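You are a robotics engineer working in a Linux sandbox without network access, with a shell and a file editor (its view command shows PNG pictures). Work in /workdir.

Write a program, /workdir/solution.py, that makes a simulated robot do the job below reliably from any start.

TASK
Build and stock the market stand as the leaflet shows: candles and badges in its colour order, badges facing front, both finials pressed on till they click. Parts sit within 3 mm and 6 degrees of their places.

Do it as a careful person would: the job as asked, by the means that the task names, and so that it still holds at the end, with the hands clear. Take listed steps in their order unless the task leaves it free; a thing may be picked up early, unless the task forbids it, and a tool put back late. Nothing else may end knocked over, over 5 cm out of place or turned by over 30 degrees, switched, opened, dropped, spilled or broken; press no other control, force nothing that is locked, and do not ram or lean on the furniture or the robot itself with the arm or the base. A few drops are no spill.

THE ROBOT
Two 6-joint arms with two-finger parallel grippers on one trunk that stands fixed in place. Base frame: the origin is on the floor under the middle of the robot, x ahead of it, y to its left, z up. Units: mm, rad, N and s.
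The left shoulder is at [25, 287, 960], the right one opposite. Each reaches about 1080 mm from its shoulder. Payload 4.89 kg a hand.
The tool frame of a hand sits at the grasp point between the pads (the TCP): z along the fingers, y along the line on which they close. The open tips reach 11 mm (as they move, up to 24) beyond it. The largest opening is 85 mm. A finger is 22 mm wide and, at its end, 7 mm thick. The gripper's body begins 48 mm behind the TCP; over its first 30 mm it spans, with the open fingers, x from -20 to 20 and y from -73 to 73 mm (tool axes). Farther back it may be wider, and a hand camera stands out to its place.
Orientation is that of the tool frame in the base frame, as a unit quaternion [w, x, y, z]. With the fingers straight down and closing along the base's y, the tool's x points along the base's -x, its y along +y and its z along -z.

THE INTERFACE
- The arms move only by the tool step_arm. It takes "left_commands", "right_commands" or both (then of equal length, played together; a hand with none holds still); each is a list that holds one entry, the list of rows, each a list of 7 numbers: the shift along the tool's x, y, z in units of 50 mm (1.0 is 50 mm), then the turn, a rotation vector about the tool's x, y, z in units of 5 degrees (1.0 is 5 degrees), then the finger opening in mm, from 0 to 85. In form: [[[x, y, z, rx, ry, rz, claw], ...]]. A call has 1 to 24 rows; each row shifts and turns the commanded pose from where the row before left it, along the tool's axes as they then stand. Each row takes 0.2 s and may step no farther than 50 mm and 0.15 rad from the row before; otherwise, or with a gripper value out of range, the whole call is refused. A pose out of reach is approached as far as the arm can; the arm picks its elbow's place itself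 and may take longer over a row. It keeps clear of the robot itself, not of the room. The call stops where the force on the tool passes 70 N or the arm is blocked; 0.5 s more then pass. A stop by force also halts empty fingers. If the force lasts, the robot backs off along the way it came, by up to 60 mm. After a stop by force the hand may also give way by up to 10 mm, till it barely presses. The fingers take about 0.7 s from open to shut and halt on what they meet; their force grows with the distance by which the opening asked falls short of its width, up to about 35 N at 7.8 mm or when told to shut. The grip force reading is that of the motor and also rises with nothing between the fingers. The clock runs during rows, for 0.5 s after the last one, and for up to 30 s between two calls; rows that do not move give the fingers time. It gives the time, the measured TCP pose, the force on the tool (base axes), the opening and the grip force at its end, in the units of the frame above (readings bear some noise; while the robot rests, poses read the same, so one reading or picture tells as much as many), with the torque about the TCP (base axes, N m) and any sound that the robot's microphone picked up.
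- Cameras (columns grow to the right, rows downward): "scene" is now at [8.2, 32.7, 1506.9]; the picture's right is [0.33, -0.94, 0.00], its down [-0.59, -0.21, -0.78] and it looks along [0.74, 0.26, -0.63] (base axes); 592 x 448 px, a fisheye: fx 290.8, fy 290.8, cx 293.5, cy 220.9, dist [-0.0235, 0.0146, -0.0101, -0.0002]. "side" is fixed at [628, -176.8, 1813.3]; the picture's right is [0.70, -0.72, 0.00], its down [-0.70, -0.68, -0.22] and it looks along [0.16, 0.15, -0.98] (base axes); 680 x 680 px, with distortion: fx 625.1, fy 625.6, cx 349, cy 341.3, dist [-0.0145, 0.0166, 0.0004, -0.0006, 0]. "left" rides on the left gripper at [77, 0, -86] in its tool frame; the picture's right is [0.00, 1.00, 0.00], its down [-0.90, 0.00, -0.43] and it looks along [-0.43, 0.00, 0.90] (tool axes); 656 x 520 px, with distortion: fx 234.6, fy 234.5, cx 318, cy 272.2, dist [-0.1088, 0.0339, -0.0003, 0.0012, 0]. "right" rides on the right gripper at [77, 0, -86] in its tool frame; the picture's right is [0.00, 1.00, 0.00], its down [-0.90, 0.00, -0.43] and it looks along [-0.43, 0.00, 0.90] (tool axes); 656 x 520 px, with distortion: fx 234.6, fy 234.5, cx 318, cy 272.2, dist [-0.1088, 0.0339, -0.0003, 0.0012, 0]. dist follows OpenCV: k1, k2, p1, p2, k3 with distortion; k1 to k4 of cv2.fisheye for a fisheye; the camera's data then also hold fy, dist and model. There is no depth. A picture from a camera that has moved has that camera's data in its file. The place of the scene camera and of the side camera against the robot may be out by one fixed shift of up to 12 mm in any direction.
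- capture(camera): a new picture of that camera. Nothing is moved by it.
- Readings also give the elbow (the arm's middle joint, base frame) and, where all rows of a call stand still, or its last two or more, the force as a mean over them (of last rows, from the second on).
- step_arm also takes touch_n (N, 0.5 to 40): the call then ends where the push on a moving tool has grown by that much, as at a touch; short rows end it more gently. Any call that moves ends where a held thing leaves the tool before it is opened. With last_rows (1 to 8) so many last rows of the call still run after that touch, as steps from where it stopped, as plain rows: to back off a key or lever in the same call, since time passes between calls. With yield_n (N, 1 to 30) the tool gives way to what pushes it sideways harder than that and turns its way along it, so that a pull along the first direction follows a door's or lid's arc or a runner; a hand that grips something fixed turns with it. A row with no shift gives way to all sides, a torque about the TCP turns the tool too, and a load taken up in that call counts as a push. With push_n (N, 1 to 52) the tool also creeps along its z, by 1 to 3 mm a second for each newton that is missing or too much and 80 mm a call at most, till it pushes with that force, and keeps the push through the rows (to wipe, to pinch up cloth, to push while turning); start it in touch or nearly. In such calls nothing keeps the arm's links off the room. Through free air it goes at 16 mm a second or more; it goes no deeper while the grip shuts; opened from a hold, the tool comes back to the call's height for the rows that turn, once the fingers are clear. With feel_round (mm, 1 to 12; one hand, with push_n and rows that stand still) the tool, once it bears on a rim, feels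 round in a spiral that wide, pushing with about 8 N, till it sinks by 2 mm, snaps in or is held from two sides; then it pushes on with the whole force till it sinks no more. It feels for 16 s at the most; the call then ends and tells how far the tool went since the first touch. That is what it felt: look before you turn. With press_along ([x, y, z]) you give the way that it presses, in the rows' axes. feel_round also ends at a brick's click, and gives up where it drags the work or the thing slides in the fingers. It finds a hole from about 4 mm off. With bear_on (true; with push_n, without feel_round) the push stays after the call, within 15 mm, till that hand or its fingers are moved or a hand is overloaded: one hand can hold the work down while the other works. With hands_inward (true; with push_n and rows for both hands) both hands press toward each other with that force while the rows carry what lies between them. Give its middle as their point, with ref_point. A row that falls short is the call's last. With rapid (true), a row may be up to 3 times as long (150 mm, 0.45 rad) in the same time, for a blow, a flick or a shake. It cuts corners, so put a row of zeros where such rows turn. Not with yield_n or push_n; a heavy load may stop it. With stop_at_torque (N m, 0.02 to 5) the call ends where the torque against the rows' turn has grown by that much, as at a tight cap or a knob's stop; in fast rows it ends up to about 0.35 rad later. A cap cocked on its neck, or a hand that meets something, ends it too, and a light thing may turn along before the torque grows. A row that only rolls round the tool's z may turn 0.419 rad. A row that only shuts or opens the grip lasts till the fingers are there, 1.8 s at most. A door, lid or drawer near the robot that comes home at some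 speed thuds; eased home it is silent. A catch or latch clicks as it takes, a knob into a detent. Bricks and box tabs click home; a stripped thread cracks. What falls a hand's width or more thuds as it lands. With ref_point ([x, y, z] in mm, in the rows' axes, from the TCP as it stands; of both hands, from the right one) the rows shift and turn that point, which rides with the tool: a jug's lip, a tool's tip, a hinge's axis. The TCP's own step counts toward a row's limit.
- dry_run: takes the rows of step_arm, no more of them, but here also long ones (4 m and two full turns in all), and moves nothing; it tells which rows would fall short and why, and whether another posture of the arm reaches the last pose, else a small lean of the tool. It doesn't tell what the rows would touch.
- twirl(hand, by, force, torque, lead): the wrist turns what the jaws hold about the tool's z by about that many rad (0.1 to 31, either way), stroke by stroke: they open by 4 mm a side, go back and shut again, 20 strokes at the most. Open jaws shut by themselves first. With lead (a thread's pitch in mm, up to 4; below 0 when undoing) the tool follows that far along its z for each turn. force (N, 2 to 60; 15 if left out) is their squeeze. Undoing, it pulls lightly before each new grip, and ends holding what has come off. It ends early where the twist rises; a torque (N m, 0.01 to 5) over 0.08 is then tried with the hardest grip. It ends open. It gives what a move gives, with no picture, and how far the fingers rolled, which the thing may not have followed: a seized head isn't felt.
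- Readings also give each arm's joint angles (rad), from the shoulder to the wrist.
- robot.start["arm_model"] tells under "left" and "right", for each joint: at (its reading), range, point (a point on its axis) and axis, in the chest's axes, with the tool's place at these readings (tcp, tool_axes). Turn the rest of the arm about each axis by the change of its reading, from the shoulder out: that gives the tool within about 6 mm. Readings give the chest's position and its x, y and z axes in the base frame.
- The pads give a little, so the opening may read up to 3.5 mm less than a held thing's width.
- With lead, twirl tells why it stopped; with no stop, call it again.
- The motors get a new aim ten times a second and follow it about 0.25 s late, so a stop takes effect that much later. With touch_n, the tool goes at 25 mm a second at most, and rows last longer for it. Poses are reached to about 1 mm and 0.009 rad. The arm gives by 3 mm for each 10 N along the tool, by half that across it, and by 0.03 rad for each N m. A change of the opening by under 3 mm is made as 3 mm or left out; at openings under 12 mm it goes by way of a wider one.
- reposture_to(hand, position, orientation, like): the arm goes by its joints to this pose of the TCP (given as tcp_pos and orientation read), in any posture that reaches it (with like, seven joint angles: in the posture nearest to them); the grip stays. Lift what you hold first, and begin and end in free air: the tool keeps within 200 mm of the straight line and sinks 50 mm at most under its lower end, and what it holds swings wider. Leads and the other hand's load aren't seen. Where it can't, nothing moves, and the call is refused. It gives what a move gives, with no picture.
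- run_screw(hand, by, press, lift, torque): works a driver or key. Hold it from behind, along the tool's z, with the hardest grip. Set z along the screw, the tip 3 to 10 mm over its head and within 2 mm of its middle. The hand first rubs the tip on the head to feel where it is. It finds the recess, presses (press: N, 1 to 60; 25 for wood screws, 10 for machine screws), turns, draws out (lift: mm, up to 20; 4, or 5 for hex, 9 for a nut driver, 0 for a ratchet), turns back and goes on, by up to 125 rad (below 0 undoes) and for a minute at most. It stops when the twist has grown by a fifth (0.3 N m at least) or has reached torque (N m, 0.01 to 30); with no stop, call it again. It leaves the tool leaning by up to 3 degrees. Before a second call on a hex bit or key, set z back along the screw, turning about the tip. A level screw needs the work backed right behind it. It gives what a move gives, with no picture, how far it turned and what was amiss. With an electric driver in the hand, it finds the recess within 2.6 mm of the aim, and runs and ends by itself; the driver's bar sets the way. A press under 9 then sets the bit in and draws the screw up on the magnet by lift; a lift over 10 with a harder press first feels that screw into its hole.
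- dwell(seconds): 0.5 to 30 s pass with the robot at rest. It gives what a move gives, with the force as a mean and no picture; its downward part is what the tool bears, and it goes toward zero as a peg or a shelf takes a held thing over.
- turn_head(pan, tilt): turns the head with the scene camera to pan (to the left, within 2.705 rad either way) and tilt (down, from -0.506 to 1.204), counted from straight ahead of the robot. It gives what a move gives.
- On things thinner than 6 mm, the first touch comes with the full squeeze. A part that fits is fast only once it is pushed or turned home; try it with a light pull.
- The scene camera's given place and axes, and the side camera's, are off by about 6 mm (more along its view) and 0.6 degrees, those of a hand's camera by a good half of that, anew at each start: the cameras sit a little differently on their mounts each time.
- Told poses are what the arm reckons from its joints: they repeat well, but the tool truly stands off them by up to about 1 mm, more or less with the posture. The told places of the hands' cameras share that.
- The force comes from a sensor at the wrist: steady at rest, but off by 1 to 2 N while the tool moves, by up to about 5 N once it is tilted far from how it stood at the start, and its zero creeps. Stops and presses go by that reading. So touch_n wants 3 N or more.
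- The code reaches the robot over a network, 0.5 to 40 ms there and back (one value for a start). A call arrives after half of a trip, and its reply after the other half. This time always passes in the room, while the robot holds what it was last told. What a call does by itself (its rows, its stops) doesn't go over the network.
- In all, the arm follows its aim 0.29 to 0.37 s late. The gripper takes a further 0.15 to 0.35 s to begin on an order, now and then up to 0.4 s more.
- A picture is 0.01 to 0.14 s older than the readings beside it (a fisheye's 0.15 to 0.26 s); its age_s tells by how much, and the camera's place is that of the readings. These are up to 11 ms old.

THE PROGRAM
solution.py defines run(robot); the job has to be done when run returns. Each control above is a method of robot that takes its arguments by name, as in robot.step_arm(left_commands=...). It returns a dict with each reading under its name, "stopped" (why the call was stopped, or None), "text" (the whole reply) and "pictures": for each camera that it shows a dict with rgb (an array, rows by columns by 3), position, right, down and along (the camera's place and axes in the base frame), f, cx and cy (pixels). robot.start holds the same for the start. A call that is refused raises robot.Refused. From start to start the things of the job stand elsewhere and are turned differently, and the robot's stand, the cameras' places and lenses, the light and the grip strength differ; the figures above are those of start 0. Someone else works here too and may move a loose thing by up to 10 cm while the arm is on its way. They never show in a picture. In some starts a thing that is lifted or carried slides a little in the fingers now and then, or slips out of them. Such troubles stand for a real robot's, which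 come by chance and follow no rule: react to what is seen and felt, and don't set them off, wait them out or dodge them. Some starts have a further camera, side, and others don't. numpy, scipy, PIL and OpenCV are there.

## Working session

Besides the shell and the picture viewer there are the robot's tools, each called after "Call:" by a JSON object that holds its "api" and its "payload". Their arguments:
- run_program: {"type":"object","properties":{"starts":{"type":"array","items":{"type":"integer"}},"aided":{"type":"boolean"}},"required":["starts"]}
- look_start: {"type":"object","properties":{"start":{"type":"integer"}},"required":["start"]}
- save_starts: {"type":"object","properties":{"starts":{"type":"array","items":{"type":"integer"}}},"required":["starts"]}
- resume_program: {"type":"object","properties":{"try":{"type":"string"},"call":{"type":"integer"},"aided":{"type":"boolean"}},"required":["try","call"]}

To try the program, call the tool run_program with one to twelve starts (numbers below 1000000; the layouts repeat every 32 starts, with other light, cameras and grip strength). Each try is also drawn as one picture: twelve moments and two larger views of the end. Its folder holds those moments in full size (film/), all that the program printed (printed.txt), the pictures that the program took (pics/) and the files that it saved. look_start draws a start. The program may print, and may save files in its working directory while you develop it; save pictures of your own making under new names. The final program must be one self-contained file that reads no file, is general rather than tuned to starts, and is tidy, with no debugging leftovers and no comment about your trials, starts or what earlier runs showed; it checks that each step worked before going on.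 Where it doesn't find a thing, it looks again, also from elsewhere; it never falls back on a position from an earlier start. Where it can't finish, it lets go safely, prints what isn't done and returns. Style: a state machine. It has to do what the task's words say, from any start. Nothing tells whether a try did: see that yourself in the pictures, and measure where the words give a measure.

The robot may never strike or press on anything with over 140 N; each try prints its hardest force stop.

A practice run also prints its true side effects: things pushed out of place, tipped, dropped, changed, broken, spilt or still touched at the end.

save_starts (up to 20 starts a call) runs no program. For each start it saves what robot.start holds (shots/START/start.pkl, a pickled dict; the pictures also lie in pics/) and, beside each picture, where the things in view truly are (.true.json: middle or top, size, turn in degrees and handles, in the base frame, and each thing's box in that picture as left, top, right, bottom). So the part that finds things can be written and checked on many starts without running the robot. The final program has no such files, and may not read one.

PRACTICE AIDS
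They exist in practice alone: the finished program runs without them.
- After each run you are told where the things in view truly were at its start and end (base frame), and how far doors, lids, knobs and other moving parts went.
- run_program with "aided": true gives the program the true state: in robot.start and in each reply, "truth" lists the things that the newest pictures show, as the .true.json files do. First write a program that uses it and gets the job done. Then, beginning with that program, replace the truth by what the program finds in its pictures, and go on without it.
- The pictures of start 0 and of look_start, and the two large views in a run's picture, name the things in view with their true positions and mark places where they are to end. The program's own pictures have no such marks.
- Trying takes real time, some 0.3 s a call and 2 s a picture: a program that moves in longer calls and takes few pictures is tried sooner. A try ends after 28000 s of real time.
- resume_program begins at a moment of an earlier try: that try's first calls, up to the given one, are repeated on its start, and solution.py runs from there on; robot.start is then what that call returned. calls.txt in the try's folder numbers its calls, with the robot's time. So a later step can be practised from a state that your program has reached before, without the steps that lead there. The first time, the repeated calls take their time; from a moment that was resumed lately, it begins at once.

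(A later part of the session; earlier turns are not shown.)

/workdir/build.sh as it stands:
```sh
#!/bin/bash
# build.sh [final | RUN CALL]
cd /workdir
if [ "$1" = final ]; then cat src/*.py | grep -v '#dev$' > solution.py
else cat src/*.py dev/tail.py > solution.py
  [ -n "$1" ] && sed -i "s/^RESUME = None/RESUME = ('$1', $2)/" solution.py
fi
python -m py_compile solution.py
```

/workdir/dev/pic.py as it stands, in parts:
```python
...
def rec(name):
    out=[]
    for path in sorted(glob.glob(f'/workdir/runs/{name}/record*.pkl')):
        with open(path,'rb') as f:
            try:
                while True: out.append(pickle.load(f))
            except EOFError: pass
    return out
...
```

Call:
{"api": "run_program", "payload": {"starts": [160,161,162,163,164,165,166,167]}}

```text
start 160: the program ran to its end; ended at 1277 s after 806 calls; force stops 0; side effects: none; picture: runs/017_start160/film.png
truly, at the start (base frame, mm): stall stand base middle [777.0, -14.0, 750.0], turned 99.0 degrees; stepped side middle [950.0, -340.0, 794.0], turned -90.0 degrees; stepped side middle [950.0, -395.0, 794.0], turned -90.0 degrees; badge shelf middle [847.0, 276.0, 762.0], turned -1.0 degrees; candle shelf middle [848.0, 366.0, 762.0], turned -1.0 degrees; badge card middle [757.0, -276.0, 772.0], turned -90.0 degrees; badge card middle [757.0, -392.0, 772.0], turned -90.0 degrees; badge card middle [757.0, -218.0, 772.0], turned -90.0 degrees; badge card middle [757.0, -334.0, 772.0], turned -90.0 degrees; stall candle middle [825.0, -334.0, 786.0], turned -90.0 degrees; stall candle middle [825.0, -218.0, 786.0], turned -90.0 degrees; stall candle middle [825.0, -392.0, 786.0], turned -90.0 degrees; stall candle middle [825.0, -276.0, 786.0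], turned -90.0 degrees; sign post middle [995.0, -215.0, 809.0], turned -90.0 degrees; sign post middle [995.0, -275.0, 809.0], turned -90.0 degrees; stall sign middle [846.0, 201.0, 774.0], turned -1.0 degrees
truly, at the end (base frame, mm): stall stand base middle [727.0, -16.0, 750.0], turned 82.0 degrees; stepped side middle [710.0, -140.0, 798.0], turned 83.0 degrees; stepped side middle [742.0, 108.0, 798.0], turned 83.0 degrees; badge shelf middle [696.0, -13.0, 838.0], turned -98.0 degrees; candle shelf middle [756.0, -20.0, 802.0], turned -97.0 degrees; badge card middle [691.0, -78.0, 863.0], turned 82.0 degrees; badge card middle [697.0, -35.0, 863.0], turned 82.0 degrees; badge card middle [703.0, 9.0, 863.0], turned 82.0 degrees; badge card middle [709.0, 53.0, 863.0], turned 82.0 degrees; stall candle middle [825.0, -335.0, 786.0], turned -90.0 degrees; stall candle middle [824.0, -219.0, 786.0], turned -90.0 degrees; stall candle middle [825.0, -393.0, 786.0], turned -90.0 degrees; stall candle middle [824.0, -277.0, 786.0], turned -90.0 degrees; sign post middle [994.0, -215.0, 809.0], turned -90.0 degrees; sign post middle [995.0, -275.0, 809.0], turned -90.0 degrees; stall sign middle [846.0, 201.0, 774.0], turned -1.0 degrees
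The leaflet shows the badges blue, orange, purple, green and the candles yellow, purple, green, red.
at the start: the base is not where it was
brown side: dev drop
orange badge: dev drop
purple badge: dev drop
purple badge: the part slipped out of the fingers
green badge: dev drop
green badge: the part slipped out of the fingers
Not done: no click was heard from 2 finial(s).
{'calls': 806, 't': 1277.3, 'pics': 166} 1730 215

start 161: the program ran to its end; ended at 1512 s after 831 calls; force stops 0; side effects: none; picture: runs/017_start161/film.png
truly, at the start (base frame, mm): stall stand base middle [717.0, -5.0, 750.0], turned 88.0 degrees; stepped side middle [888.0, -343.0, 794.0], turned -90.0 degrees; stepped side middle [887.0, -398.0, 794.0], turned -90.0 degrees; badge shelf middle [755.0, 275.0, 762.0], turned 175.0 degrees; candle shelf middle [707.0, 382.0, 762.0], turned -6.0 degrees; badge card middle [695.0, -277.0, 772.0], turned -90.0 degrees; badge card middle [694.0, -393.0, 772.0], turned -90.0 degrees; badge card middle [696.0, -219.0, 772.0], turned -90.0 degrees; badge card middle [695.0, -335.0, 772.0], turned -90.0 degrees; stall candle middle [763.0, -336.0, 786.0], turned -90.0 degrees; stall candle middle [763.0, -220.0, 786.0], turned -90.0 degrees; stall candle middle [762.0, -394.0, 786.0], turned -90.0 degrees; stall candle middle [763.0, -278.0, 786.0], turned -90.0 degrees; sign post middle [933.0, -218.0, 809.0], turned -90.0 degrees; sign post middle [933.0, -278.0, 809.0], turned -90.0 degrees; stall sign middle [682.0, 201.0, 771.0], turned -179.0 degrees
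truly, at the end (base frame, mm): stall stand base middle [717.0, -5.0, 750.0], turned 88.0 degrees; stepped side middle [712.0, -129.0, 798.0], turned 88.0 degrees; stepped side middle [721.0, 121.0, 798.0], turned 88.0 degrees; badge shelf middle [686.0, -3.0, 838.0], turned 88.0 degrees; candle shelf middle [746.0, -5.0, 802.0], turned -92.0 degrees; badge card middle [688.0, -69.0, 863.0], turned 88.0 degrees; badge card middle [719.0, -163.0, 758.0], turned 178.0 degrees; badge card middle [691.0, 19.0, 863.0], turned 88.0 degrees; badge card middle [692.0, 63.0, 863.0], turned 88.0 degrees; stall candle middle [743.0, -86.0, 802.0], turned -91.0 degrees; stall candle middle [764.0, -220.0, 786.0], turned -90.0 degrees; stall candle middle [762.0, -394.0, 786.0], turned -90.0 degrees; stall candle middle [763.0, -278.0, 786.0], turned -90.0 degrees; sign post middle [933.0, -218.0, 809.0], turned -90.0 degrees; sign post middle [933.0, -278.0, 809.0], turned -90.0 degrees; stall sign middle [682.0, 201.0, 771.0], turned -179.0 degrees
The leaflet shows the badges blue, orange, purple, green and the candles yellow, purple, green, red.
brown side: the part does not go in
teal badge shelf: dev drop
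orange badge: dev drop
orange badge: the fingers met something
orange badge: the fingers met something
orange badge: the fingers met something
orange badge: the fingers met something
orange badge: the fingers met something
orange badge: the fingers met something
orange badge: the fingers met something
orange badge: the fingers met something
orange badge: the fingers met something
SKIP orange badge
purple badge: dev drop
green badge: dev drop
Not done: no click was heard from 2 finial(s).
{'calls': 831, 't': 1512.4, 'pics': 182} 2081 344

start 162: the program ran to its end; ended at 1391 s after 799 calls; force stops 0; side effects: none; picture: runs/017_start162/film.png
truly, at the start (base frame, mm): stall stand base middle [725.0, 0.0, 750.0], turned 67.0 degrees; stepped side middle [911.0, -349.0, 794.0], turned -90.0 degrees; stepped side middle [911.0, -404.0, 794.0], turned -90.0 degrees; badge shelf middle [792.0, 272.0, 762.0], turned 177.0 degrees; candle shelf middle [875.0, 373.0, 761.0], turned -179.0 degrees; badge card middle [718.0, -284.0, 772.0], turned -90.0 degrees; badge card middle [718.0, -400.0, 772.0], turned -90.0 degrees; badge card middle [719.0, -226.0, 772.0], turned -90.0 degrees; badge card middle [718.0, -342.0, 772.0], turned -90.0 degrees; stall candle middle [786.0, -343.0, 786.0], turned -90.0 degrees; stall candle middle [786.0, -227.0, 786.0], turned -90.0 degrees; stall candle middle [786.0, -401.0, 786.0], turned -90.0 degrees; stall candle middle [786.0, -285.0, 786.0], turned -90.0 degrees; sign post middle [956.0, -224.0, 809.0], turned -90.0 degrees; sign post middle [956.0, -284.0, 809.0], turned -90.0 degrees; stall sign middle [759.0, 210.0, 771.0], turned 179.0 degrees
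truly, at the end (base frame, mm): stall stand base middle [725.0, 0.0, 750.0], turned 67.0 degrees; stepped side middle [773.0, 116.0, 798.0], turned 67.0 degrees; stepped side middle [675.0, -114.0, 798.0], turned 67.0 degrees; badge shelf middle [696.0, 12.0, 838.0], turned -113.0 degrees; candle shelf middle [751.0, -10.0, 802.0], turned -113.0 degrees; badge card middle [673.0, -50.0, 863.0], turned 67.0 degrees; badge card middle [700.0, -165.0, 757.0], turned -22.0 degrees; badge card middle [708.0, 31.0, 863.0], turned 67.0 degrees; badge card middle [724.0, 72.0, 863.0], turned 67.0 degrees; stall candle middle [719.0, -85.0, 802.0], turned -113.0 degrees; stall candle middle [787.0, -226.0, 786.0], turned -91.0 degrees; stall candle middle [785.0, -400.0, 786.0], turned -91.0 degrees; stall candle middle [786.0, -284.0, 786.0], turned -91.0 degrees; sign post middle [957.0, -225.0, 809.0], turned -91.0 degrees; sign post middle [956.0, -285.0, 809.0], turned -91.0 degrees; stall sign middle [759.0, 210.0, 771.0], turned 179.0 degrees
The leaflet shows the badges blue, orange, purple, green and the candles yellow, purple, green, red.
brown side: dev drop
orange badge: dev drop
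orange badge: the fingers met something
orange badge: the fingers met something
orange badge: the fingers met something
orange badge: the fingers met something
orange badge: the fingers met something
orange badge: the fingers met something
orange badge: the fingers met something
orange badge: the fingers met something
orange badge: the fingers met something
SKIP orange badge
purple badge: dev drop
purple badge: the fingers did not close on the part
green badge: dev drop
green badge: the fingers did not close on the part
Not done: no click was heard from 2 finial(s).
{'calls': 799, 't': 1391.0, 'pics': 182} 1878 301

start 163: the program ran to its end; ended at 1238 s after 862 calls; force stops 0; side effects: none; picture: runs/017_start163/film.png
truly, at the start (base frame, mm): stall stand base middle [796.0, 59.0, 750.0], turned 43.0 degrees; stepped side middle [891.0, -303.0, 794.0], turned -94.0 degrees; stepped side middle [887.0, -358.0, 794.0], turned -94.0 degrees; badge shelf middle [803.0, 334.0, 762.0], turned 0.0 degrees; candle shelf middle [877.0, 423.0, 761.0], turned 179.0 degrees; badge card middle [703.0, -225.0, 772.0], turned -94.0 degrees; badge card middle [695.0, -341.0, 772.0], turned -94.0 degrees; badge card middle [708.0, -168.0, 772.0], turned -94.0 degrees; badge card middle [699.0, -283.0, 772.0], turned -94.0 degrees; stall candle middle [767.0, -288.0, 786.0], turned -94.0 degrees; stall candle middle [775.0, -172.0, 786.0], turned -94.0 degrees; stall candle middle [763.0, -346.0, 786.0], turned -94.0 degrees; stall candle middle [771.0, -230.0, 786.0], turned -94.0 degrees; sign post middle [945.0, -182.0, 809.0], turned -94.0 degrees; sign post middle [941.0, -242.0, 809.0], turned -94.0 degrees; stall sign middle [804.0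, 259.0, 774.0], turned 0.0 degrees
truly, at the end (base frame, mm): stall stand base middle [763.0, 51.0, 750.0], turned -30.0 degrees; stepped side middle [871.0, -11.0, 798.0], turned -30.0 degrees; stepped side middle [655.0, 115.0, 798.0], turned -30.0 degrees; badge shelf middle [779.0, 78.0, 838.0], turned -30.0 degrees; candle shelf middle [748.0, 26.0, 802.0], turned 150.0 degrees; badge card middle [720.0, 108.0, 863.0], turned -30.0 degrees; badge card middle [758.0, 86.0, 863.0], turned -30.0 degrees; badge card middle [796.0, 64.0, 863.0], turned -30.0 degrees; badge card middle [656.0, -94.0, 743.0], turned -58.0 degrees; stall candle middle [677.0, 67.0, 802.0], turned -51.0 degrees; stall candle middle [776.0, -173.0, 786.0], turned -94.0 degrees; stall candle middle [763.0, -346.0, 786.0], turned -94.0 degrees; stall candle middle [772.0, -230.0, 786.0], turned -94.0 degrees; sign post middle [945.0, -182.0, 809.0], turned -94.0 degrees; sign post middle [941.0, -242.0, 809.0], turned -94.0 degrees; stall sign middle [804.0, 260.0, 774.0], turned 0.0 degrees
The leaflet shows the badges blue, orange, purple, green and the candles yellow, purple, green, red.
brown side: the part does not go in
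brown side: the part does not go in
teal badge shelf: dev drop
blue badge: dev drop
blue badge: the part slipped out of the fingers
purple badge: dev drop
green badge: dev drop
green badge: the right arm fell short
green badge: the right arm fell short
green badge: the right arm fell short
green badge: the right arm fell short
green badge: the right arm fell short
green badge: the right arm fell short
green badge: the right arm fell short
green badge: the right arm fell short
green badge: the right arm fell short
SKIP green badge
Not done: no click was heard from 2 finial(s).
{'calls': 862, 't': 1238.2, 'pics': 147} 1697 138

start 164: the program ran to its end; ended at 1253 s after 836 calls; force stops 0; side effects: none; picture: runs/017_start164/film.png
truly, at the start (base frame, mm): stall stand base middle [810.0, -6.0, 750.0], turned 22.0 degrees; stepped side middle [941.0, -346.0, 794.0], turned -89.0 degrees; stepped side middle [941.0, -401.0, 794.0], turned -89.0 degrees; badge shelf middle [903.0, 295.0, 762.0], turned 4.0 degrees; candle shelf middle [846.0, 379.0, 762.0], turned 1.0 degrees; badge card middle [748.0, -284.0, 772.0], turned -89.0 degrees; badge card middle [749.0, -400.0, 772.0], turned -89.0 degrees; badge card middle [747.0, -226.0, 772.0], turned -89.0 degrees; badge card middle [748.0, -342.0, 772.0], turned -89.0 degrees; stall candle middle [816.0, -341.0, 786.0], turned -89.0 degrees; stall candle middle [815.0, -225.0, 786.0], turned -89.0 degrees; stall candle middle [816.0, -399.0, 786.0], turned -89.0 degrees; stall candle middle [815.0, -283.0, 786.0], turned -89.0 degrees; sign post middle [985.0, -221.0, 809.0], turned -89.0 degrees; sign post middle [985.0, -281.0, 809.0], turned -89.0 degrees; stall sign middle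 [735.0, 213.0, 772.0], turned -7.0 degrees
truly, at the end (base frame, mm): stall stand base middle [805.0, -4.0, 750.0], turned -71.0 degrees; stepped side middle [765.0, 115.0, 798.0], turned -71.0 degrees; stepped side middle [847.0, -122.0, 798.0], turned -71.0 degrees; badge shelf middle [834.0, 6.0, 838.0], turned -71.0 degrees; candle shelf middle [777.0, -13.0, 802.0], turned -71.0 degrees; badge card middle [809.0, 68.0, 863.0], turned -71.0 degrees; badge card middle [823.0, 26.0, 863.0], turned -71.0 degrees; badge card middle [838.0, -16.0, 863.0], turned -71.0 degrees; badge card middle [669.0, -340.0, 743.0], turned -91.0 degrees; stall candle middle [750.0, 64.0, 802.0], turned -56.0 degrees; stall candle middle [816.0, -226.0, 786.0], turned -89.0 degrees; stall candle middle [817.0, -400.0, 786.0], turned -89.0 degrees; stall candle middle [815.0, -284.0, 786.0], turned -89.0 degrees; sign post middle [985.0, -221.0, 809.0], turned -89.0 degrees; sign post middle [985.0, -281.0, 809.0], turned -89.0 degrees; stall sign middle [735.0, 213.0, 772.0], turned -7.0 degrees
The leaflet shows the badges blue, orange, purple, green and the candles yellow, purple, green, red.
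brown side: dev drop
brown side: the base is not where it was
orange badge: dev drop
purple badge: dev drop
green badge: dev drop
green badge: the tray is not where it was
green badge: the tray is not where it was
green badge: the tray is not where it was
green badge: the tray is not where it was
green badge: the tray is not where it was
green badge: the tray is not where it was
green badge: the tray is not where it was
green badge: the tray is not where it was
SKIP green badge
Not done: no click was heard from 2 finial(s).
{'calls': 836, 't': 1253.0, 'pics': 187} 1749 157

start 165: the program ran to its end; ended at 1164 s after 722 calls; force stops 0; side effects: none; picture: runs/017_start165/film.png
truly, at the start (base frame, mm): stall stand base middle [799.0, -79.0, 750.0], turned -159.0 degrees; stepped side middle [900.0, -402.0, 794.0], turned -94.0 degrees; stepped side middle [897.0, -457.0, 794.0], turned -94.0 degrees; badge shelf middle [805.0, 231.0, 762.0], turned -1.0 degrees; candle shelf middle [806.0, 321.0, 762.0], turned -1.0 degrees; badge card middle [712.0, -326.0, 772.0], turned -94.0 degrees; badge card middle [705.0, -442.0, 772.0], turned -94.0 degrees; badge card middle [716.0, -268.0, 772.0], turned -94.0 degrees; badge card middle [708.0, -384.0, 772.0], turned -94.0 degrees; stall candle middle [776.0, -388.0, 786.0], turned -94.0 degrees; stall candle middle [783.0, -273.0, 786.0], turned -94.0 degrees; stall candle middle [772.0, -446.0, 786.0], turned -94.0 degrees; stall candle middle [780.0, -330.0, 786.0], turned -94.0 degrees; sign post middle [953.0, -281.0, 809.0], turned -94.0 degrees; sign post middle [949.0, -340.0, 809.0], turned -94.0 degrees; stall sign middle [804.0, 156.0, 774.0], turned -1.0 degrees
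truly, at the end (base frame, mm): stall stand base middle [760.0, -117.0, 750.0], turned -159.0 degrees; stepped side middle [644.0, -162.0, 798.0], turned -159.0 degrees; stepped side middle [877.0, -72.0, 798.0], turned -159.0 degrees; badge shelf middle [771.0, -145.0, 838.0], turned 21.0 degrees; candle shelf middle [750.0, -89.0, 802.0], turned 21.0 degrees; badge card middle [832.0, -118.0, 863.0], turned -159.0 degrees; badge card middle [791.0, -135.0, 863.0], turned -159.0 degrees; badge card middle [748.0, -150.0, 863.0], turned -159.0 degrees; badge card middle [707.0, -166.0, 863.0], turned -159.0 degrees; stall candle middle [776.0, -388.0, 786.0], turned -94.0 degrees; stall candle middle [784.0, -273.0, 786.0], turned -94.0 degrees; stall candle middle [772.0, -446.0, 786.0], turned -94.0 degrees; stall candle middle [780.0, -330.0, 786.0], turned -94.0 degrees; sign post middle [953.0, -281.0, 809.0], turned -94.0 degrees; sign post middle [949.0, -341.0, 809.0], turned -94.0 degrees; stall sign middle [804.0, 156.0, 774.0], turned -1.0 degrees
The leaflet shows the badges blue, orange, purple, green and the candles yellow, purple, green, red.
brown side: dev drop
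blue badge: dev drop
purple badge: dev drop
green badge: dev drop
green badge: the part slipped out of the fingers
Not done: no click was heard from 2 finial(s).
{'calls': 722, 't': 1163.6, 'pics': 145} 1562 166

start 166: the program ran to its end; ended at 1060 s after 687 calls; force stops 0; side effects: none; picture: runs/017_start166/film.png
truly, at the start (base frame, mm): stall stand base middle [827.0, 195.0, 750.0], turned 0.0 degrees; stepped side middle [950.0, -190.0, 794.0], turned -90.0 degrees; stepped side middle [950.0, -245.0, 794.0], turned -90.0 degrees; badge shelf middle [855.0, 423.0, 762.0], turned 6.0 degrees; candle shelf middle [845.0, 513.0, 762.0], turned 6.0 degrees; badge card middle [757.0, -126.0, 772.0], turned -90.0 degrees; badge card middle [757.0, -242.0, 772.0], turned -90.0 degrees; badge card middle [757.0, -68.0, 772.0], turned -90.0 degrees; badge card middle [757.0, -184.0, 772.0], turned -90.0 degrees; stall candle middle [825.0, -184.0, 786.0], turned -90.0 degrees; stall candle middle [825.0, -68.0, 786.0], turned -90.0 degrees; stall candle middle [825.0, -242.0, 786.0], turned -90.0 degrees; stall candle middle [825.0, -126.0, 786.0], turned -90.0 degrees; sign post middle [995.0, -65.0, 809.0], turned -90.0 degrees; sign post middle [995.0, -125.0, 809.0], turned -90.0 degrees; stall sign middle [838.0, 345.0, 774.0], turned 175.0 degrees
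truly, at the end (base frame, mm): stall stand base middle [818.0, 147.0, 750.0], turned -43.0 degrees; stepped side middle [910.0, 61.0, 798.0], turned -43.0 degrees; stepped side middle [728.0, 233.0, 798.0], turned -43.0 degrees; badge shelf middle [839.0, 169.0, 838.0], turned -43.0 degrees; candle shelf middle [798.0, 125.0, 802.0], turned -43.0 degrees; badge card middle [788.0, 212.0, 863.0], turned -43.0 degrees; badge card middle [821.0, 182.0, 863.0], turned 137.0 degrees; badge card middle [853.0, 152.0, 863.0], turned -43.0 degrees; badge card middle [885.0, 122.0, 863.0], turned -43.0 degrees; stall candle middle [826.0, -184.0, 786.0], turned -90.0 degrees; stall candle middle [826.0, -68.0, 786.0], turned -90.0 degrees; stall candle middle [825.0, -242.0, 786.0], turned -90.0 degrees; stall candle middle [825.0, -126.0, 786.0], turned -90.0 degrees; sign post middle [996.0, -66.0, 809.0], turned -90.0 degrees; sign post middle [995.0, -126.0, 809.0], turned -90.0 degrees; stall sign middle [838.0, 345.0, 774.0], turned 175.0 degrees
The leaflet shows the badges blue, orange, purple, green and the candles yellow, purple, green, red.
brown side: dev drop
orange badge: dev drop
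orange badge: the part does not go in
purple badge: dev drop
green badge: dev drop
Not done: no click was heard from 2 finial(s).
{'calls': 687, 't': 1059.7, 'pics': 137} 1447 124

start 167: the program ran to its end; ended at 1030 s after 637 calls; force stops 0; side effects: none; picture: runs/017_start167/film.png
truly, at the start (base frame, mm): stall stand base middle [760.0, -8.0, 750.0], turned 19.0 degrees; stepped side middle [890.0, -344.0, 794.0], turned -88.0 degrees; stepped side middle [891.0, -399.0, 794.0], turned -88.0 degrees; badge shelf middle [795.0, 289.0, 762.0], turned -6.0 degrees; candle shelf middle [804.0, 378.0, 762.0], turned -6.0 degrees; badge card middle [696.0, -286.0, 772.0], turned -88.0 degrees; badge card middle [699.0, -402.0, 772.0], turned -88.0 degrees; badge card middle [694.0, -228.0, 772.0], turned -88.0 degrees; badge card middle [697.0, -344.0, 772.0], turned -88.0 degrees; stall candle middle [765.0, -342.0, 786.0], turned -88.0 degrees; stall candle middle [762.0, -226.0, 786.0], turned -88.0 degrees; stall candle middle [766.0, -400.0, 786.0], turned -88.0 degrees; stall candle middle [763.0, -284.0, 786.0], turned -88.0 degrees; sign post middle [932.0, -218.0, 809.0], turned -88.0 degrees; sign post middle [933.0, -278.0, 809.0], turned -88.0 degrees; stall sign middle [787.0, 214.0, 774.0], turned -6.0 degrees
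truly, at the end (base frame, mm): stall stand base middle [761.0, 12.0, 750.0], turned -20.0 degrees; stepped side middle [878.0, -31.0, 798.0], turned -20.0 degrees; stepped side middle [644.0, 57.0, 798.0], turned -20.0 degrees; badge shelf middle [771.0, 42.0, 838.0], turned -20.0 degrees; candle shelf middle [751.0, -15.0, 802.0], turned -20.0 degrees; badge card middle [708.0, 61.0, 863.0], turned -20.0 degrees; badge card middle [749.0, 46.0, 863.0], turned -20.0 degrees; badge card middle [790.0, 30.0, 863.0], turned -20.0 degrees; badge card middle [832.0, 16.0, 863.0], turned -20.0 degrees; stall candle middle [764.0, -342.0, 786.0], turned -88.0 degrees; stall candle middle [761.0, -226.0, 786.0], turned -88.0 degrees; stall candle middle [765.0, -400.0, 786.0], turned -88.0 degrees; stall candle middle [763.0, -284.0, 786.0], turned -88.0 degrees; sign post middle [931.0, -218.0, 809.0], turned -88.0 degrees; sign post middle [932.0, -278.0, 809.0], turned -88.0 degrees; stall sign middle [787.0, 214.0, 774.0], turned -6.0 degrees
The leaflet shows the badges blue, orange, purple, green and the candles yellow, purple, green, red.
brown side: dev drop
blue badge: dev drop
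purple badge: dev drop
purple badge: the part slipped out of the fingers
green badge: dev drop
green badge: the tray is not where it was
Not done: no click was heard from 2 finial(s).
{'calls': 637, 't': 1030.3, 'pics': 137} 1379 143
```

```bash
cd /workdir; ./build.sh; cat dev/lg.sh; f(){ grep -n -m1 "$2" runs/017_start$1/log.txt | cut -d: -f1; }; for p in "161|met something" "162|met something" "163|fell short" "164|tray is not where" "167|tray is not where"; do r=${p%%|*}; n=$(f $r "${p#*|}"); echo "== $r"; sed -n "$((n-22)),$((n+22))p" runs/017_start$r/log.txt | grep -vE "state |  seek" | sed -E 's/ p[0-9]+\]/]/; s/  +/ /g' | cut -c1-210; done
```

```text
#!/bin/bash
# lg.sh RUN FROM TO : compact log by call number
awk -v a=${2:-0} -v b=${3:-99999} '/^\[/{n=substr($1,2)+0} !/^\. /{ if(n>=a&&n<=b) print}' /workdir/runs/$1/log.txt | sed 's/ p[0-9]*\]/]/; s/  */ /g; s/\[ /[/g; s/ \]/]/g; s/-0\. /0 /g; s/\. / /g; s/\.\]/]/g; s/-0\]/0]/g; s/; the commanded pose.*//' | cut -c1-190
== 161
[356 517s] found [ 719.3 -164.2 759.3] [-0. -0.8 -0.6] [-0. 0.6 -0.8]
[356 517s] == orange badge right [90. 94. 0.] 15.4 [860. -72. 741.]
. [360 554s] spot [-0. -1.3 -0.7 0.2 -0.2 0. ] 0.94 (50, 53) 0.89
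[362 557s] TROUBLE descend the fingers met something
[367 565s] again base [716.6 -4.4 740. ] 88.1 [ 0.4 0.2 0. -0. 0. 0. ] 1 1.0
[370 570s] again tray [ 816.8 -307.5 740. ] -90.4 [ 0.6 -0.9 0. 0. -0. 0. ] 1 1.0
[377 582s] search [ 719.1 -164.1 760.1] 0.95 (177, 192)
[377 582s] == orange badge right [90. 93. 0.] 14.0 [860. -72. 741.]
. [381 620s] spot [ 0.1 -1.2 0.3 1.1 -0.2 -0.1] 0.96 (53, 55) 0.88
[383 623s] TROUBLE descend the fingers met something
[388 630s] again base [716.5 -4.1 740. ] 88.2 [ 0.3 0.2 -0. -0. 0. 0.1] 1 1.0
[390 633s] again tray [ 817.8 -308.1 740. ] -90.5 [ 0.6 1.1 0. 0. -0. -0.1] 1 1.0
[397 643s] search [ 719.3 -163.9 760.3] 0.97 (174, 193)
[397 643s] == orange badge right [90. 91. 0.] 13.1 [860. -72. 741.]
. [401 674s] spot [-0.5 -1. 0.3 -0.1 -0.3 -0. ] 0.94 (51, 54) 0.9
[403 677s] TROUBLE descend the fingers met something
== 162
[253 392s] found [ 699.3 -166.1 757.5] [0.3 0.8 0.5] [ 0.2 0.5 -0.9]
[253 392s] == orange badge right [90. 91. -0.] 13.2 [820. -72. 741.]
. [256 413s] spot [-0. -0.4 0.3 -0.1 -0.1 -0.1] 1.0 (73, 73) 0.99
[258 416s] TROUBLE descend the fingers met something
[263 422s] again base [723.3 -0.5 740. ] 67.1 [ 0.1 -0.1 -0. -0. -0. 0. ] 1 1.0
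[266 426s] again tray [ 838.9 -314.6 740. ] -90.4 [-0.1 -0.5 -0. 0. 0. -0.1] 1 1.0
[273 436s] search [ 699. -166.2 757.6] 0.99 (214, 220)
[273 436s] == orange badge right [90. 91. -0.] 12.9 [820. -72. 741.]
. [276 457s] spot [-0. -0.2 0.1 -0.1 -0.1 -0.1] 1.0 (73, 73) 0.99
[278 460s] TROUBLE descend the fingers met something
[283 467s] again base [723.4 -0.2 740. ] 67.0 [ 0.3 -0. -0. -0. -0. -0. ] 1 0.91
[286 471s] again tray [ 839.1 -314.7 740. ] -90.4 [ 0.1 0.2 0. -0. 0. -0. ] 1 1.0
[293 481s] search [ 699. -166.2 757.3] 0.99 (215, 220)
[293 481s] == orange badge right [90. 91. -0.] 12.6 [820. -72. 741.]
. [296 499s] spot [ 0.1 -0.3 0.4 -0.1 -0.1 -0.1] 1.0 (73, 73) 0.99
[298 502s] TROUBLE descend the fingers met something
== 163
[776 1113s] found [ 731.2 -247.5 758.1] [0.5 0.8 0. ] [ 0. -0. -1.]
[776 1113s] == green badge right [116. 0. -90.] 18.5 [ 688. -420. 741.]
. [779 1136s] spot [-0.4 1. 0.1 0.1 -0.1 0. ] 1.0 (47, 47) 1.0
. [782 1140s] spot [ 0.1 -1.3 -0.2 0.4 -0.1 -0.2] 1.0 (70, 70) 1.0
[785 1143s] at grip [-1.8 -0.5 0.9] stopped in row 4 (right hand): the force on the tool changed by as much as was asked; the commanded pose now lies on the row's line, as far along as the tool got [-1.5 0.1 -0
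[787 1146s] grasp 55.9 [ 0. -0.4 1.6] [-0.3 -1.9 -0.6]
. [788 1148s] draw 15.8 [-0.5 0. -0.5]
[790 1151s] > right hand out of reach, approached as far as the arm can: row 4 (row 4: the arm would meet the robot's body; short by 5.0 mm and 0.105 rad)
[791 1152s] > right hand out of reach, approached as far as the arm can: row 1 (row 1: the arm would meet the robot's body; short by 7.0 mm and 0.14 rad)
[792 1153s] > right hand out of reach, approached as far as the arm can: row 1 (row 1: the arm would meet the robot's body; short by 8.0 mm and 0.14 rad)
[793 1154s] > right hand out of reach, approached as far as the arm can: row 1 (row 1: the arm would meet the robot's body; short by 8.0 mm and 0.14 rad)
[793 1154s] TROUBLE set_down the right arm fell short
[794 1154s] > right hand out of reach, approached as far as the arm can: row 1 (row 1: the arm would meet the robot's body; short by 7.0 mm and 0.14 rad)
[795 1155s] > right hand out of reach, approached as far as the arm can: row 1 (row 1: the arm would meet the robot's body; short by 7.0 mm and 0.14 rad)
[796 1156s] > right hand out of reach, approached as far as the arm can: row 1 (row 1: the arm would meet the robot's body; short by 8.0 mm and 0.14 rad)
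[797 1157s] > right hand out of reach, approached as far as the arm can: row 1 (row 1: the arm would meet the robot's body; short by 8.0 mm and 0.14 rad)
[797 1157s] TROUBLE set_down the right arm fell short
[798 1158s] > right hand out of reach, approached as far as the arm can: row 1 (row 1: the arm would meet the robot's body; short by 7.0 mm and 0.14 rad)
[799 1159s] > right hand out of reach, approached as far as the arm can: row 1 (row 1: the arm would meet the robot's body; short by 7.0 mm and 0.14 rad)
[800 1160s] > right hand out of reach, approached as far as the arm can: row 1 (row 1: the arm would meet the robot's body; short by 8.0 mm and 0.14 rad)
[801 1161s] > right hand out of reach, approached as far as the arm can: row 1 (row 1: the arm would meet the robot's body; short by 8.0 mm and 0.14 rad)
[801 1161s] TROUBLE set_down the right arm fell short
[802 1162s] > right hand out of reach, approached as far as the arm can: row 1 (row 1: the arm would meet the robot's body; short by 7.0 mm and 0.14 rad)
[803 1162s] > right hand out of reach, approached as far as the arm can: row 1 (row 1: the arm would meet the robot's body; short by 7.0 mm and 0.14 rad)
[804 1163s] > right hand out of reach, approached as far as the arm can: row 1 (row 1: the arm would meet the robot's body; short by 8.0 mm and 0.14 rad)
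[805 1164s] > right hand out of reach, approached as far as the arm can: row 1 (row 1: the arm would meet the robot's body; short by 8.0 mm and 0.14 rad)
[805 1164s] TROUBLE set_down the right arm fell short
== 164
. [614 929s] draw 17.6 [-0.3 0.1 -0.1]
[624 946s] again tray [ 870.6 -312.5 740. ] -89.5 [-0.5 0.5 0. 0. 0. 0.1] 1 1.0
[631 956s] search [ 660.2 -459. 742.4] 1.0 (244, 244)
[631 956s] == green badge right [90. 42. 0.] 9.3 tray
. [635 965s] spot [ 0.9 0.8 1.3 1.4 0. -0.2] 1.0 (80, 80) 1.0
. [638 969s] spot [-0.4 -0.6 -0.3 -0.9 -0.3 -0. ] 1.0 (69, 69) 1.0
[641 972s] at grip [-1.8 -0.5 1.5] stopped in row 4 (right hand): the force on the tool changed by as much as was asked; the commanded pose now lies on the row's line, as far along as the tool got [ 0.5 0.2 -0.
[643 975s] grasp 35.9 [-0.2 0.5 2.4] [-0.4 -2.3 -0. ]
. [645 978s] draw 18.1 [ 0.5 -0.4 -0.2]
[648 985s] sight part [-0.4 1.9 -0.9 0.3 0.1 0.1] (39, 39) root [ 0.3 -0.5 -0.1] 0.88
[651 988s] sight part [-0. -0. -0. -0.1 0. -0. ] (39, 39) root [-0.2 -0.4 -0. ] 0.67
[653 994s] sink 8 [ 0. 3.6 12.2] TOUCH [0.4 0.4 1.4]
[654 994s] sight part [-0.1 -0.7 0. -0.9 -0. 0. ] (35, 38) root [ 0.2 0.4 -0. ] 0.49
[654 994s] TROUBLE gauge the tray is not where it was
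. [655 996s] draw 8.9 [0.3 0.4 0.1]
[658 999s] again tray [ 870.2 -312.8 740. ] -89.6 [-0. 0.1 0. 0. 0. 0.1] 1 0.99
[666 1011s] show [0.1 0.4 0.2 0.5 0. 0. ] [(35, 38), (46, 46)] [ 0.1 -0.3 0. ]
[669 1015s] sight part [ 0. 0.3 -0.1 0.1 0. -0. ] (39, 39) root [-0. -0.1 -0. ] 0.87
[671 1017s] sight part [-0.1 -0.2 -0. -0.1 -0.1 0. ] (38, 38) root [-0.1 -0.2 0. ] 0.68
[673 1022s] sink 8 [ 0. 3.6 12.1] TOUCH [0.4 0.1 1.5]
[674 1022s] sight part [-0. -0.2 -0.1 -0.1 -0.1 0. ] (33, 38) root [ 0.1 0.2 -0. ] 0.49
[674 1022s] TROUBLE gauge the tray is not where it was
. [675 1025s] draw 8.9 [ 0.7 -0.1 -0.3]
[678 1028s] again tray [ 870.6 -312.1 740. ] -89.5 [-0.7 0.5 0. 0. 0. 0.1] 1 1.0
[687 1040s] show [ 0. -0.2 0.3 0.3 0. 0. ] [(37, 38), (46, 46)] [ 0.3 -0.1 0.2]
[690 1044s] sight part [ 0.1 0.4 -0.1 0.1 -0. -0. ] (39, 39) root [ 0.6 -0.2 -0.1] 0.87
[693 1047s] sight part [-0. -0.1 -0. -0.1 -0. 0. ] (38, 38) root [ 0.3 -0.6 -0. ] 0.68
== 167
[552 901s] search [ 699.3 -100.2 742.8] 1.0 (242, 244)
[552 901s] == green badge right [-90. 50. -0.] 6.0 tray
. [555 909s] spot [-0.5 -0. 0.8 -0.2 -0. 0.1] 1.0 (80, 80) 1.0
. [558 913s] spot [-0.1 0.5 -0. 0.3 -0. -0.4] 0.99 (70, 71) 1.0
. [560 915s] at grip [-0.3 0.6 -0.1] None [ 0.3 -0.6 0.2]
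[561 917s] grasp 36.0 [0. 0. 0.] [-0.3 -0. -0.3]
. [562 919s] draw 17.7 [ 0. 0.7 -0.4]
[570 932s] show [-0.4 -1.2 -0.8 -0.4 0. -0. ] [(36, 36), (48, 48)] [ 0.1 0.1 -0. ]
[573 937s] sight part [-0. -0.2 -0.1 -0. -0.1 -0. ] (34, 36) root [ 0.1 -0.5 0. ] 0.9
[575 939s] sight part [ 0. -0. 0. -0. 0.1 0. ] (36, 36) root [ 0.4 0.1 -0. ] 0.76
[577 944s] sink 8 [ 0.1 3.6 12.3] TOUCH [ 0.2 -0.4 1. ]
[578 944s] sight part [ 0. -0.1 0.3 -0.1 -0.1 -0. ] (36, 36) root [-0.4 -0. -0.1] 0.49
[578 944s] TROUBLE gauge the tray is not where it was
. [579 946s] draw 8.4 [-0.2 -0.9 0.2]
[582 949s] again tray [ 817.7 -311.9 740. ] -88.6 [ 0.2 0.5 0. 0. -0. 0.1] 1 1.0
[590 961s] show [-0. 0.2 0.1 0.3 -0.1 0.1] [(36, 36), (47, 47)] [ 0.4 -0.6 0.1]
[593 965s] sight part [ 0. -0.1 -0.1 -0. -0. 0. ] (36, 36) root [-0.1 -0.6 0. ] 0.9
[595 967s] sight part [ 0. -0. 0. -0. 0. 0.] (36, 36) root [-0.2 0.1 0. ] 0.71
[597 973s] sink 8 [ 0.1 3.9 11.9] TOUCH [-0.4 -0.5 1. ]
[598 973s] sight part [-0. -0.1 -0.1 -0. -0. -0. ] (36, 36) root [ 0.2 0.2 -0.1] 0.52
[598 973s] gauge [-0. -0.1 -0.1 0. -0. -0. ] off [-0.1 3.6 12.1 -0.3 0. 0.1] (37, 37)
. [601 977s] sink 9 [-0.5 -0.1 7.8] [-0.2 -0.5 -0.4]
[602 979s] sink 9 [-0.4 -0.8 -1. ] [-1.5 -0.1 8.5]
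[607 984s] verify [-0.3 -0.2 -0.5 -0.4 -0.4 -0.8] (56, 60) 0.94
[607 984s] == green badge right [0. 8. 0.] 3.5 base
```

```bash
cd /workdir; export OMP_NUM_THREADS=1 OPENBLAS_NUM_THREADS=1
(nohup python dev/states.py 017_start161 017_start163 > /tmp/st1.txt 2>&1 &) ; (nohup python dev/states.py 017_start162 017_start164 > /tmp/st2.txt 2>&1 &) ; cat dev/pic.py; cat /tmp/g.py
```

```text
# pic.py RUN:CALL ... : raw pictures in a grid
import sys,pickle,glob,cv2,numpy as np
def rec(name):
    out=[]
    for path in sorted(glob.glob(f'/workdir/runs/{name}/record*.pkl')):
        with open(path,'rb') as f:
            try:
                while True: out.append(pickle.load(f))
            except EOFError: pass
    return out
ims=[];C={}
for a in sys.argv[1:]:
    r,c=a.split(':'); R=C.setdefault(r,None) or rec(r); C[r]=R; c=int(c)
    while not R[c].get('pictures') or R[c].get('call')!='capture': c-=1
    p=list(R[c]['pictures'].values())[0]; im=cv2.imdecode(np.frombuffer(p['rgb'],np.uint8),1)[:,:,::-1].copy()
    cv2.putText(im,f'{r}:{c}',(5,18),0,.6,(0,0,255),2); ims.append(im)
n=2 if len(ims)<=4 else 3
while len(ims)%n: ims.append(ims[0]*0)
cv2.imwrite('/workdir/v/a.png',np.vstack([np.hstack(ims[i:i+n]) for i in range(0,len(ims),n)]))
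import sys,numpy as np
exec(open('/workdir/dev/pic.py').read().split('ims=[]')[0])
np.set_printoptions(suppress=True,precision=1)
for a in sys.argv[1:]:
    r,c0,c1,h=a.split(':'); R=rec(r)
    for c in range(int(c0),int(c1)+1):
        x=R[c]
        if x['call']=='capture': continue
        w,qx,qy,qz=x[h+'_orientation']
        from scipy.spatial.transform import Rotation as Ro
        z=Ro.from_quat([qx,qy,qz,w]).as_matrix()
        print(r,c,np.array(x[h+'_tcp_pos']),'z',z[:,2].round(2).tolist(),'yz',round(z[2,1],3),np.array(x[h+'_force']),x[h+'_opening'],x[h+'_grip_force'],x.get('stopped'))
```

```bash
cd /workdir; python /tmp/g.py 017_start161:358:363:right 017_start162:255:259:right 017_start163:788:791:right | cut -c1-200; python - <<'EOF'
exec(open('/workdir/dev/pic.py').read().split('ims=[]')[0])
R=rec('017_start163')
for c in (788,789,790,791): print(R[c]['right_joint angles'],R[c]['right_elbow'],R[c]['right_orientation'])
print(R[790]['text'][-700:])
EOF
python dev/pic.py 017_start161:360 017_start162:256 017_start164:654 017_start167:578
```

```text
017_start161 358 [ 746.2 -146.4  920.3] z [-0.12, 0.02, -0.99] yz -0.009 [-0.1  1.  -0.2] 46.0 0.0 None
017_start161 359 [ 721.  -159.9  920.8] z [-0.01, 0.53, -0.85] yz -0.014 [-0.9  3.4  0.5] 46.0 0.1 None
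017_start161 361 [ 719.1 -162.5  850.8] z [-0.03, 0.55, -0.84] yz -0.039 [-13.7  -0.9  37.3] 53.2 15.2 None
017_start161 362 [ 720.8 -159.7  825.2] z [-0.01, 0.53, -0.85] yz -0.013 [-0.9  2.9  1.3] 46.0 0.1 stopped in row 1 (right hand): the force on the tool changed by as much as was asked; the commanded p
017_start161 363 [ 720.8 -159.7  825.4] z [-0.01, 0.53, -0.85] yz -0.013 [-0.9  3.4  0.9] 46.0 0.0 None
017_start162 255 [ 703.6 -159.1  920.7] z [0.19, 0.5, -0.85] yz 0.011 [ 0.3 -0.7  0.3] 45.9 0.0 None
017_start162 257 [ 703.7 -159.3  832.8] z [0.19, 0.5, -0.85] yz 0.011 [ 0.3 -1.   0.5] 45.9 0.2 None
017_start162 258 [ 703.1 -158.4  823.2] z [0.19, 0.5, -0.85] yz 0.012 [-0.4 -1.6  1.2] 45.9 0.3 stopped in row 1 (right hand): the force on the tool changed by as much as was asked; the commanded pose
017_start162 259 [ 703.2 -158.1  823.5] z [0.19, 0.49, -0.85] yz 0.009 [ 0.  -1.   0.8] 45.9 0.1 None
017_start163 788 [ 719.1 -239.9  791. ] z [0.76, -0.48, -0.43] yz -0.004 [-1.3 -0.2 -1.6] 55.9 27.9 None
017_start163 789 [ 719.1 -240.6  881.6] z [0.76, -0.48, -0.43] yz -0.003 [-0.9 -0.2 -1.3] 55.9 28.2 None
017_start163 790 [ 713.3 -261.3  881.7] z [0.48, -0.76, -0.43] yz -0.006 [-0.8 -0.8 -1.1] 55.9 28.7 None
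017_start163 791 [ 713.3 -261.3  881.5] z [0.48, -0.76, -0.43] yz -0.005 [-0.5 -1.1 -1.1] 55.9 28.3 None
[0.318, 1.007, 0.0, 1.812, 3.745, 2.344, -2.655] [398.9, -300.9, 1187.0] [0.148, 0.812, -0.238, 0.513]
[0.316, 0.803, 0.0, 1.868, 3.599, 2.342, -2.656] [347.9, -318.0, 1255.2] [0.148, 0.812, -0.237, 0.513]
[0.358, 0.778, 0.0, 1.728, 2.906, 2.653, -2.012] [337.1, -308.9, 1263.1] [0.256, 0.739, -0.412, 0.467]
[0.358, 0.778, 0.0, 1.728, 2.908, 2.653, -2.014] [337.1, -308.9, 1263.1] [0.256, 0.74, -0.411, 0.467]
, 2.007, 1.787, 1.574, -0.428]
left_elbow: [-22.8, 375.0, 1374.1]
right_tcp_pos: [713.3, -261.3, 881.7]
right_orientation: [0.256, 0.739, -0.412, 0.467]
right_force: [-0.8, -0.8, -1.1]
right_torque: [-0.07, -0.16, 0.17]
right_opening: 55.9
right_grip_force: 28.7
right_joint angles: [0.358, 0.778, 0.0, 1.728, 2.906, 2.653, -2.012]
right_elbow: [337.1, -308.9, 1263.1]
right hand out of reach, approached as far as the arm can: row 4 (row 4: the arm would meet the robot's body; short by 5.0 mm and 0.105 rad)
right joints allow a turn about the tool's z of: [0.0, 0.0]
chest position: [0.0, -0.0, 960.1]
chest axes: [[1.0, 0.0, 0.0], [0.0, 1.0, 0.0], [0.0, 0.0, 1.0]]
head pan, tilt: [-0.248, 0.456]
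```

View /workdir/v/a.png

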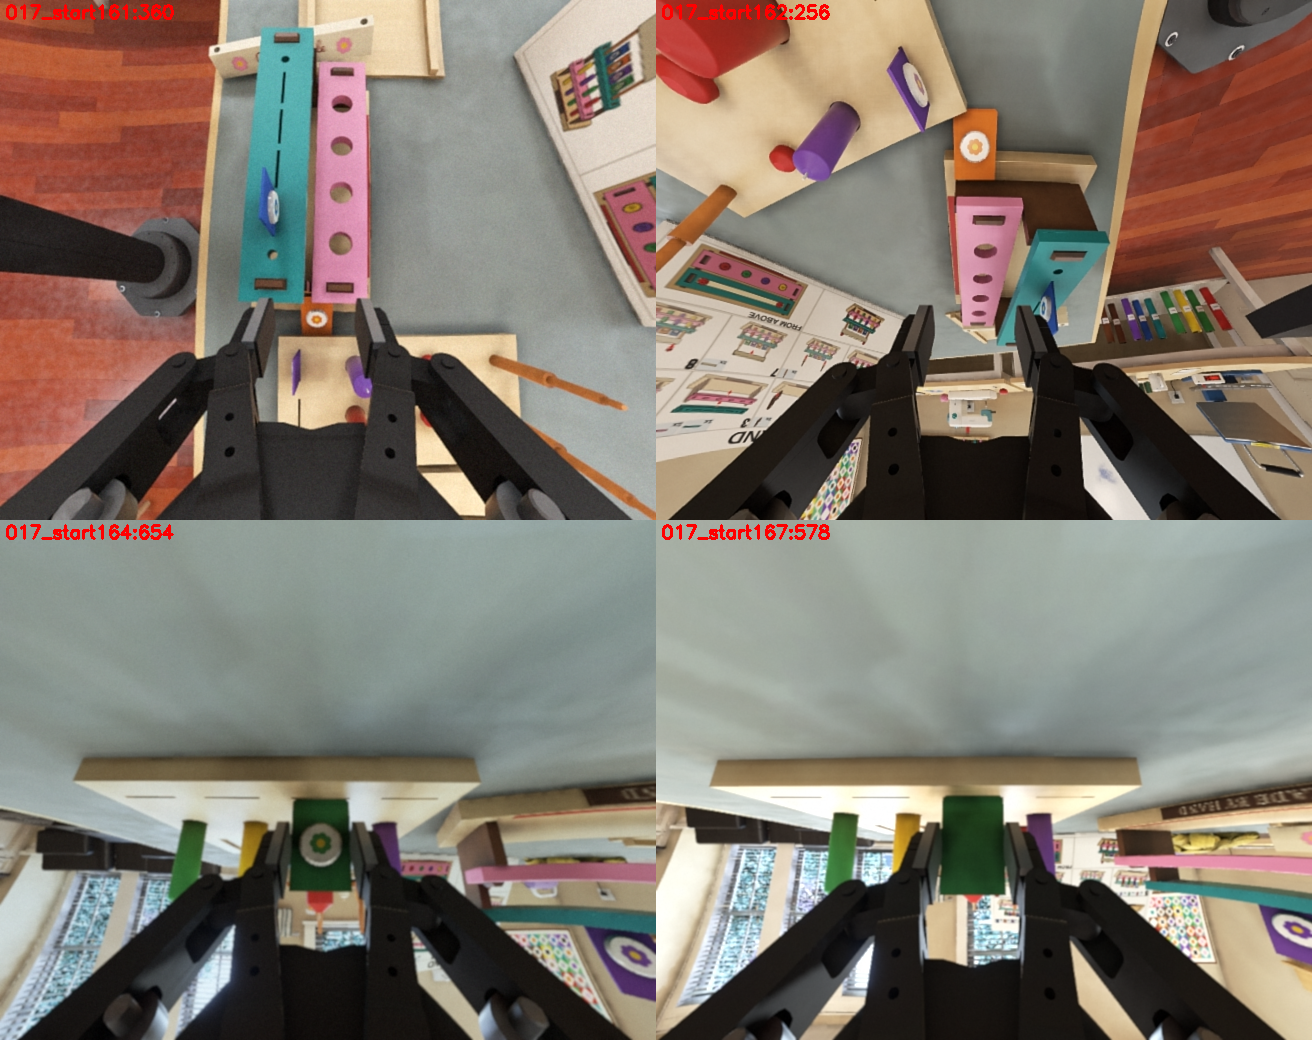

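```bash
cd /workdir; ls; wc -l src/*; cat build.sh; ls dev dev/st | head -80
```

```text
__pycache__
build.sh
dev
drop.sh
log.txt
pics
runs
sheet.py
shots
solution.py
src
start0
tab.py
v
    85 src/a_geom.py
   307 src/b_shapes.py
   341 src/c_fit.py
   289 src/d_find.py
   175 src/e_arm.py
   397 src/f_plan.py
   731 src/g_job.py
  2325 total
#!/bin/bash
# build.sh [final | RUN CALL]
cd /workdir
if [ "$1" = final ]; then cat src/*.py | grep -v '#dev$' > solution.py
else cat src/*.py dev/tail.py > solution.py
  [ -n "$1" ] && sed -i "s/^RESUME = None/RESUME = ('$1', $2)/" solution.py
fi
python -m py_compile solution.py
dev:
a_geom.py
b_shapes.py
c_fit.py
calls.py
cases.py
col.py
dl.py
dl.sh
ed.py
leaf0.py
lg.sh
lib.py
m2.py
meas.py
mont.py
ov.py
pic.py
rect.py
replay.py
sheet2.py
src_016
st
st.py
stat.py
states.py
t_all.py
t_cover.py
t_find.py
t_free.py
t_lay.py
t_leaf.py
t_mask.py
t_plan.py
t_prof.py
t_read.py
t_sign.py
t_slide.py
t_tray.py
tail.py
x1.py
x2.py
x3.py
x4.py
xlib.py

dev/st:
015_start152.pkl
015_start153.pkl
015_start154.pkl
015_start155.pkl
015_start156.pkl
015_start157.pkl
```

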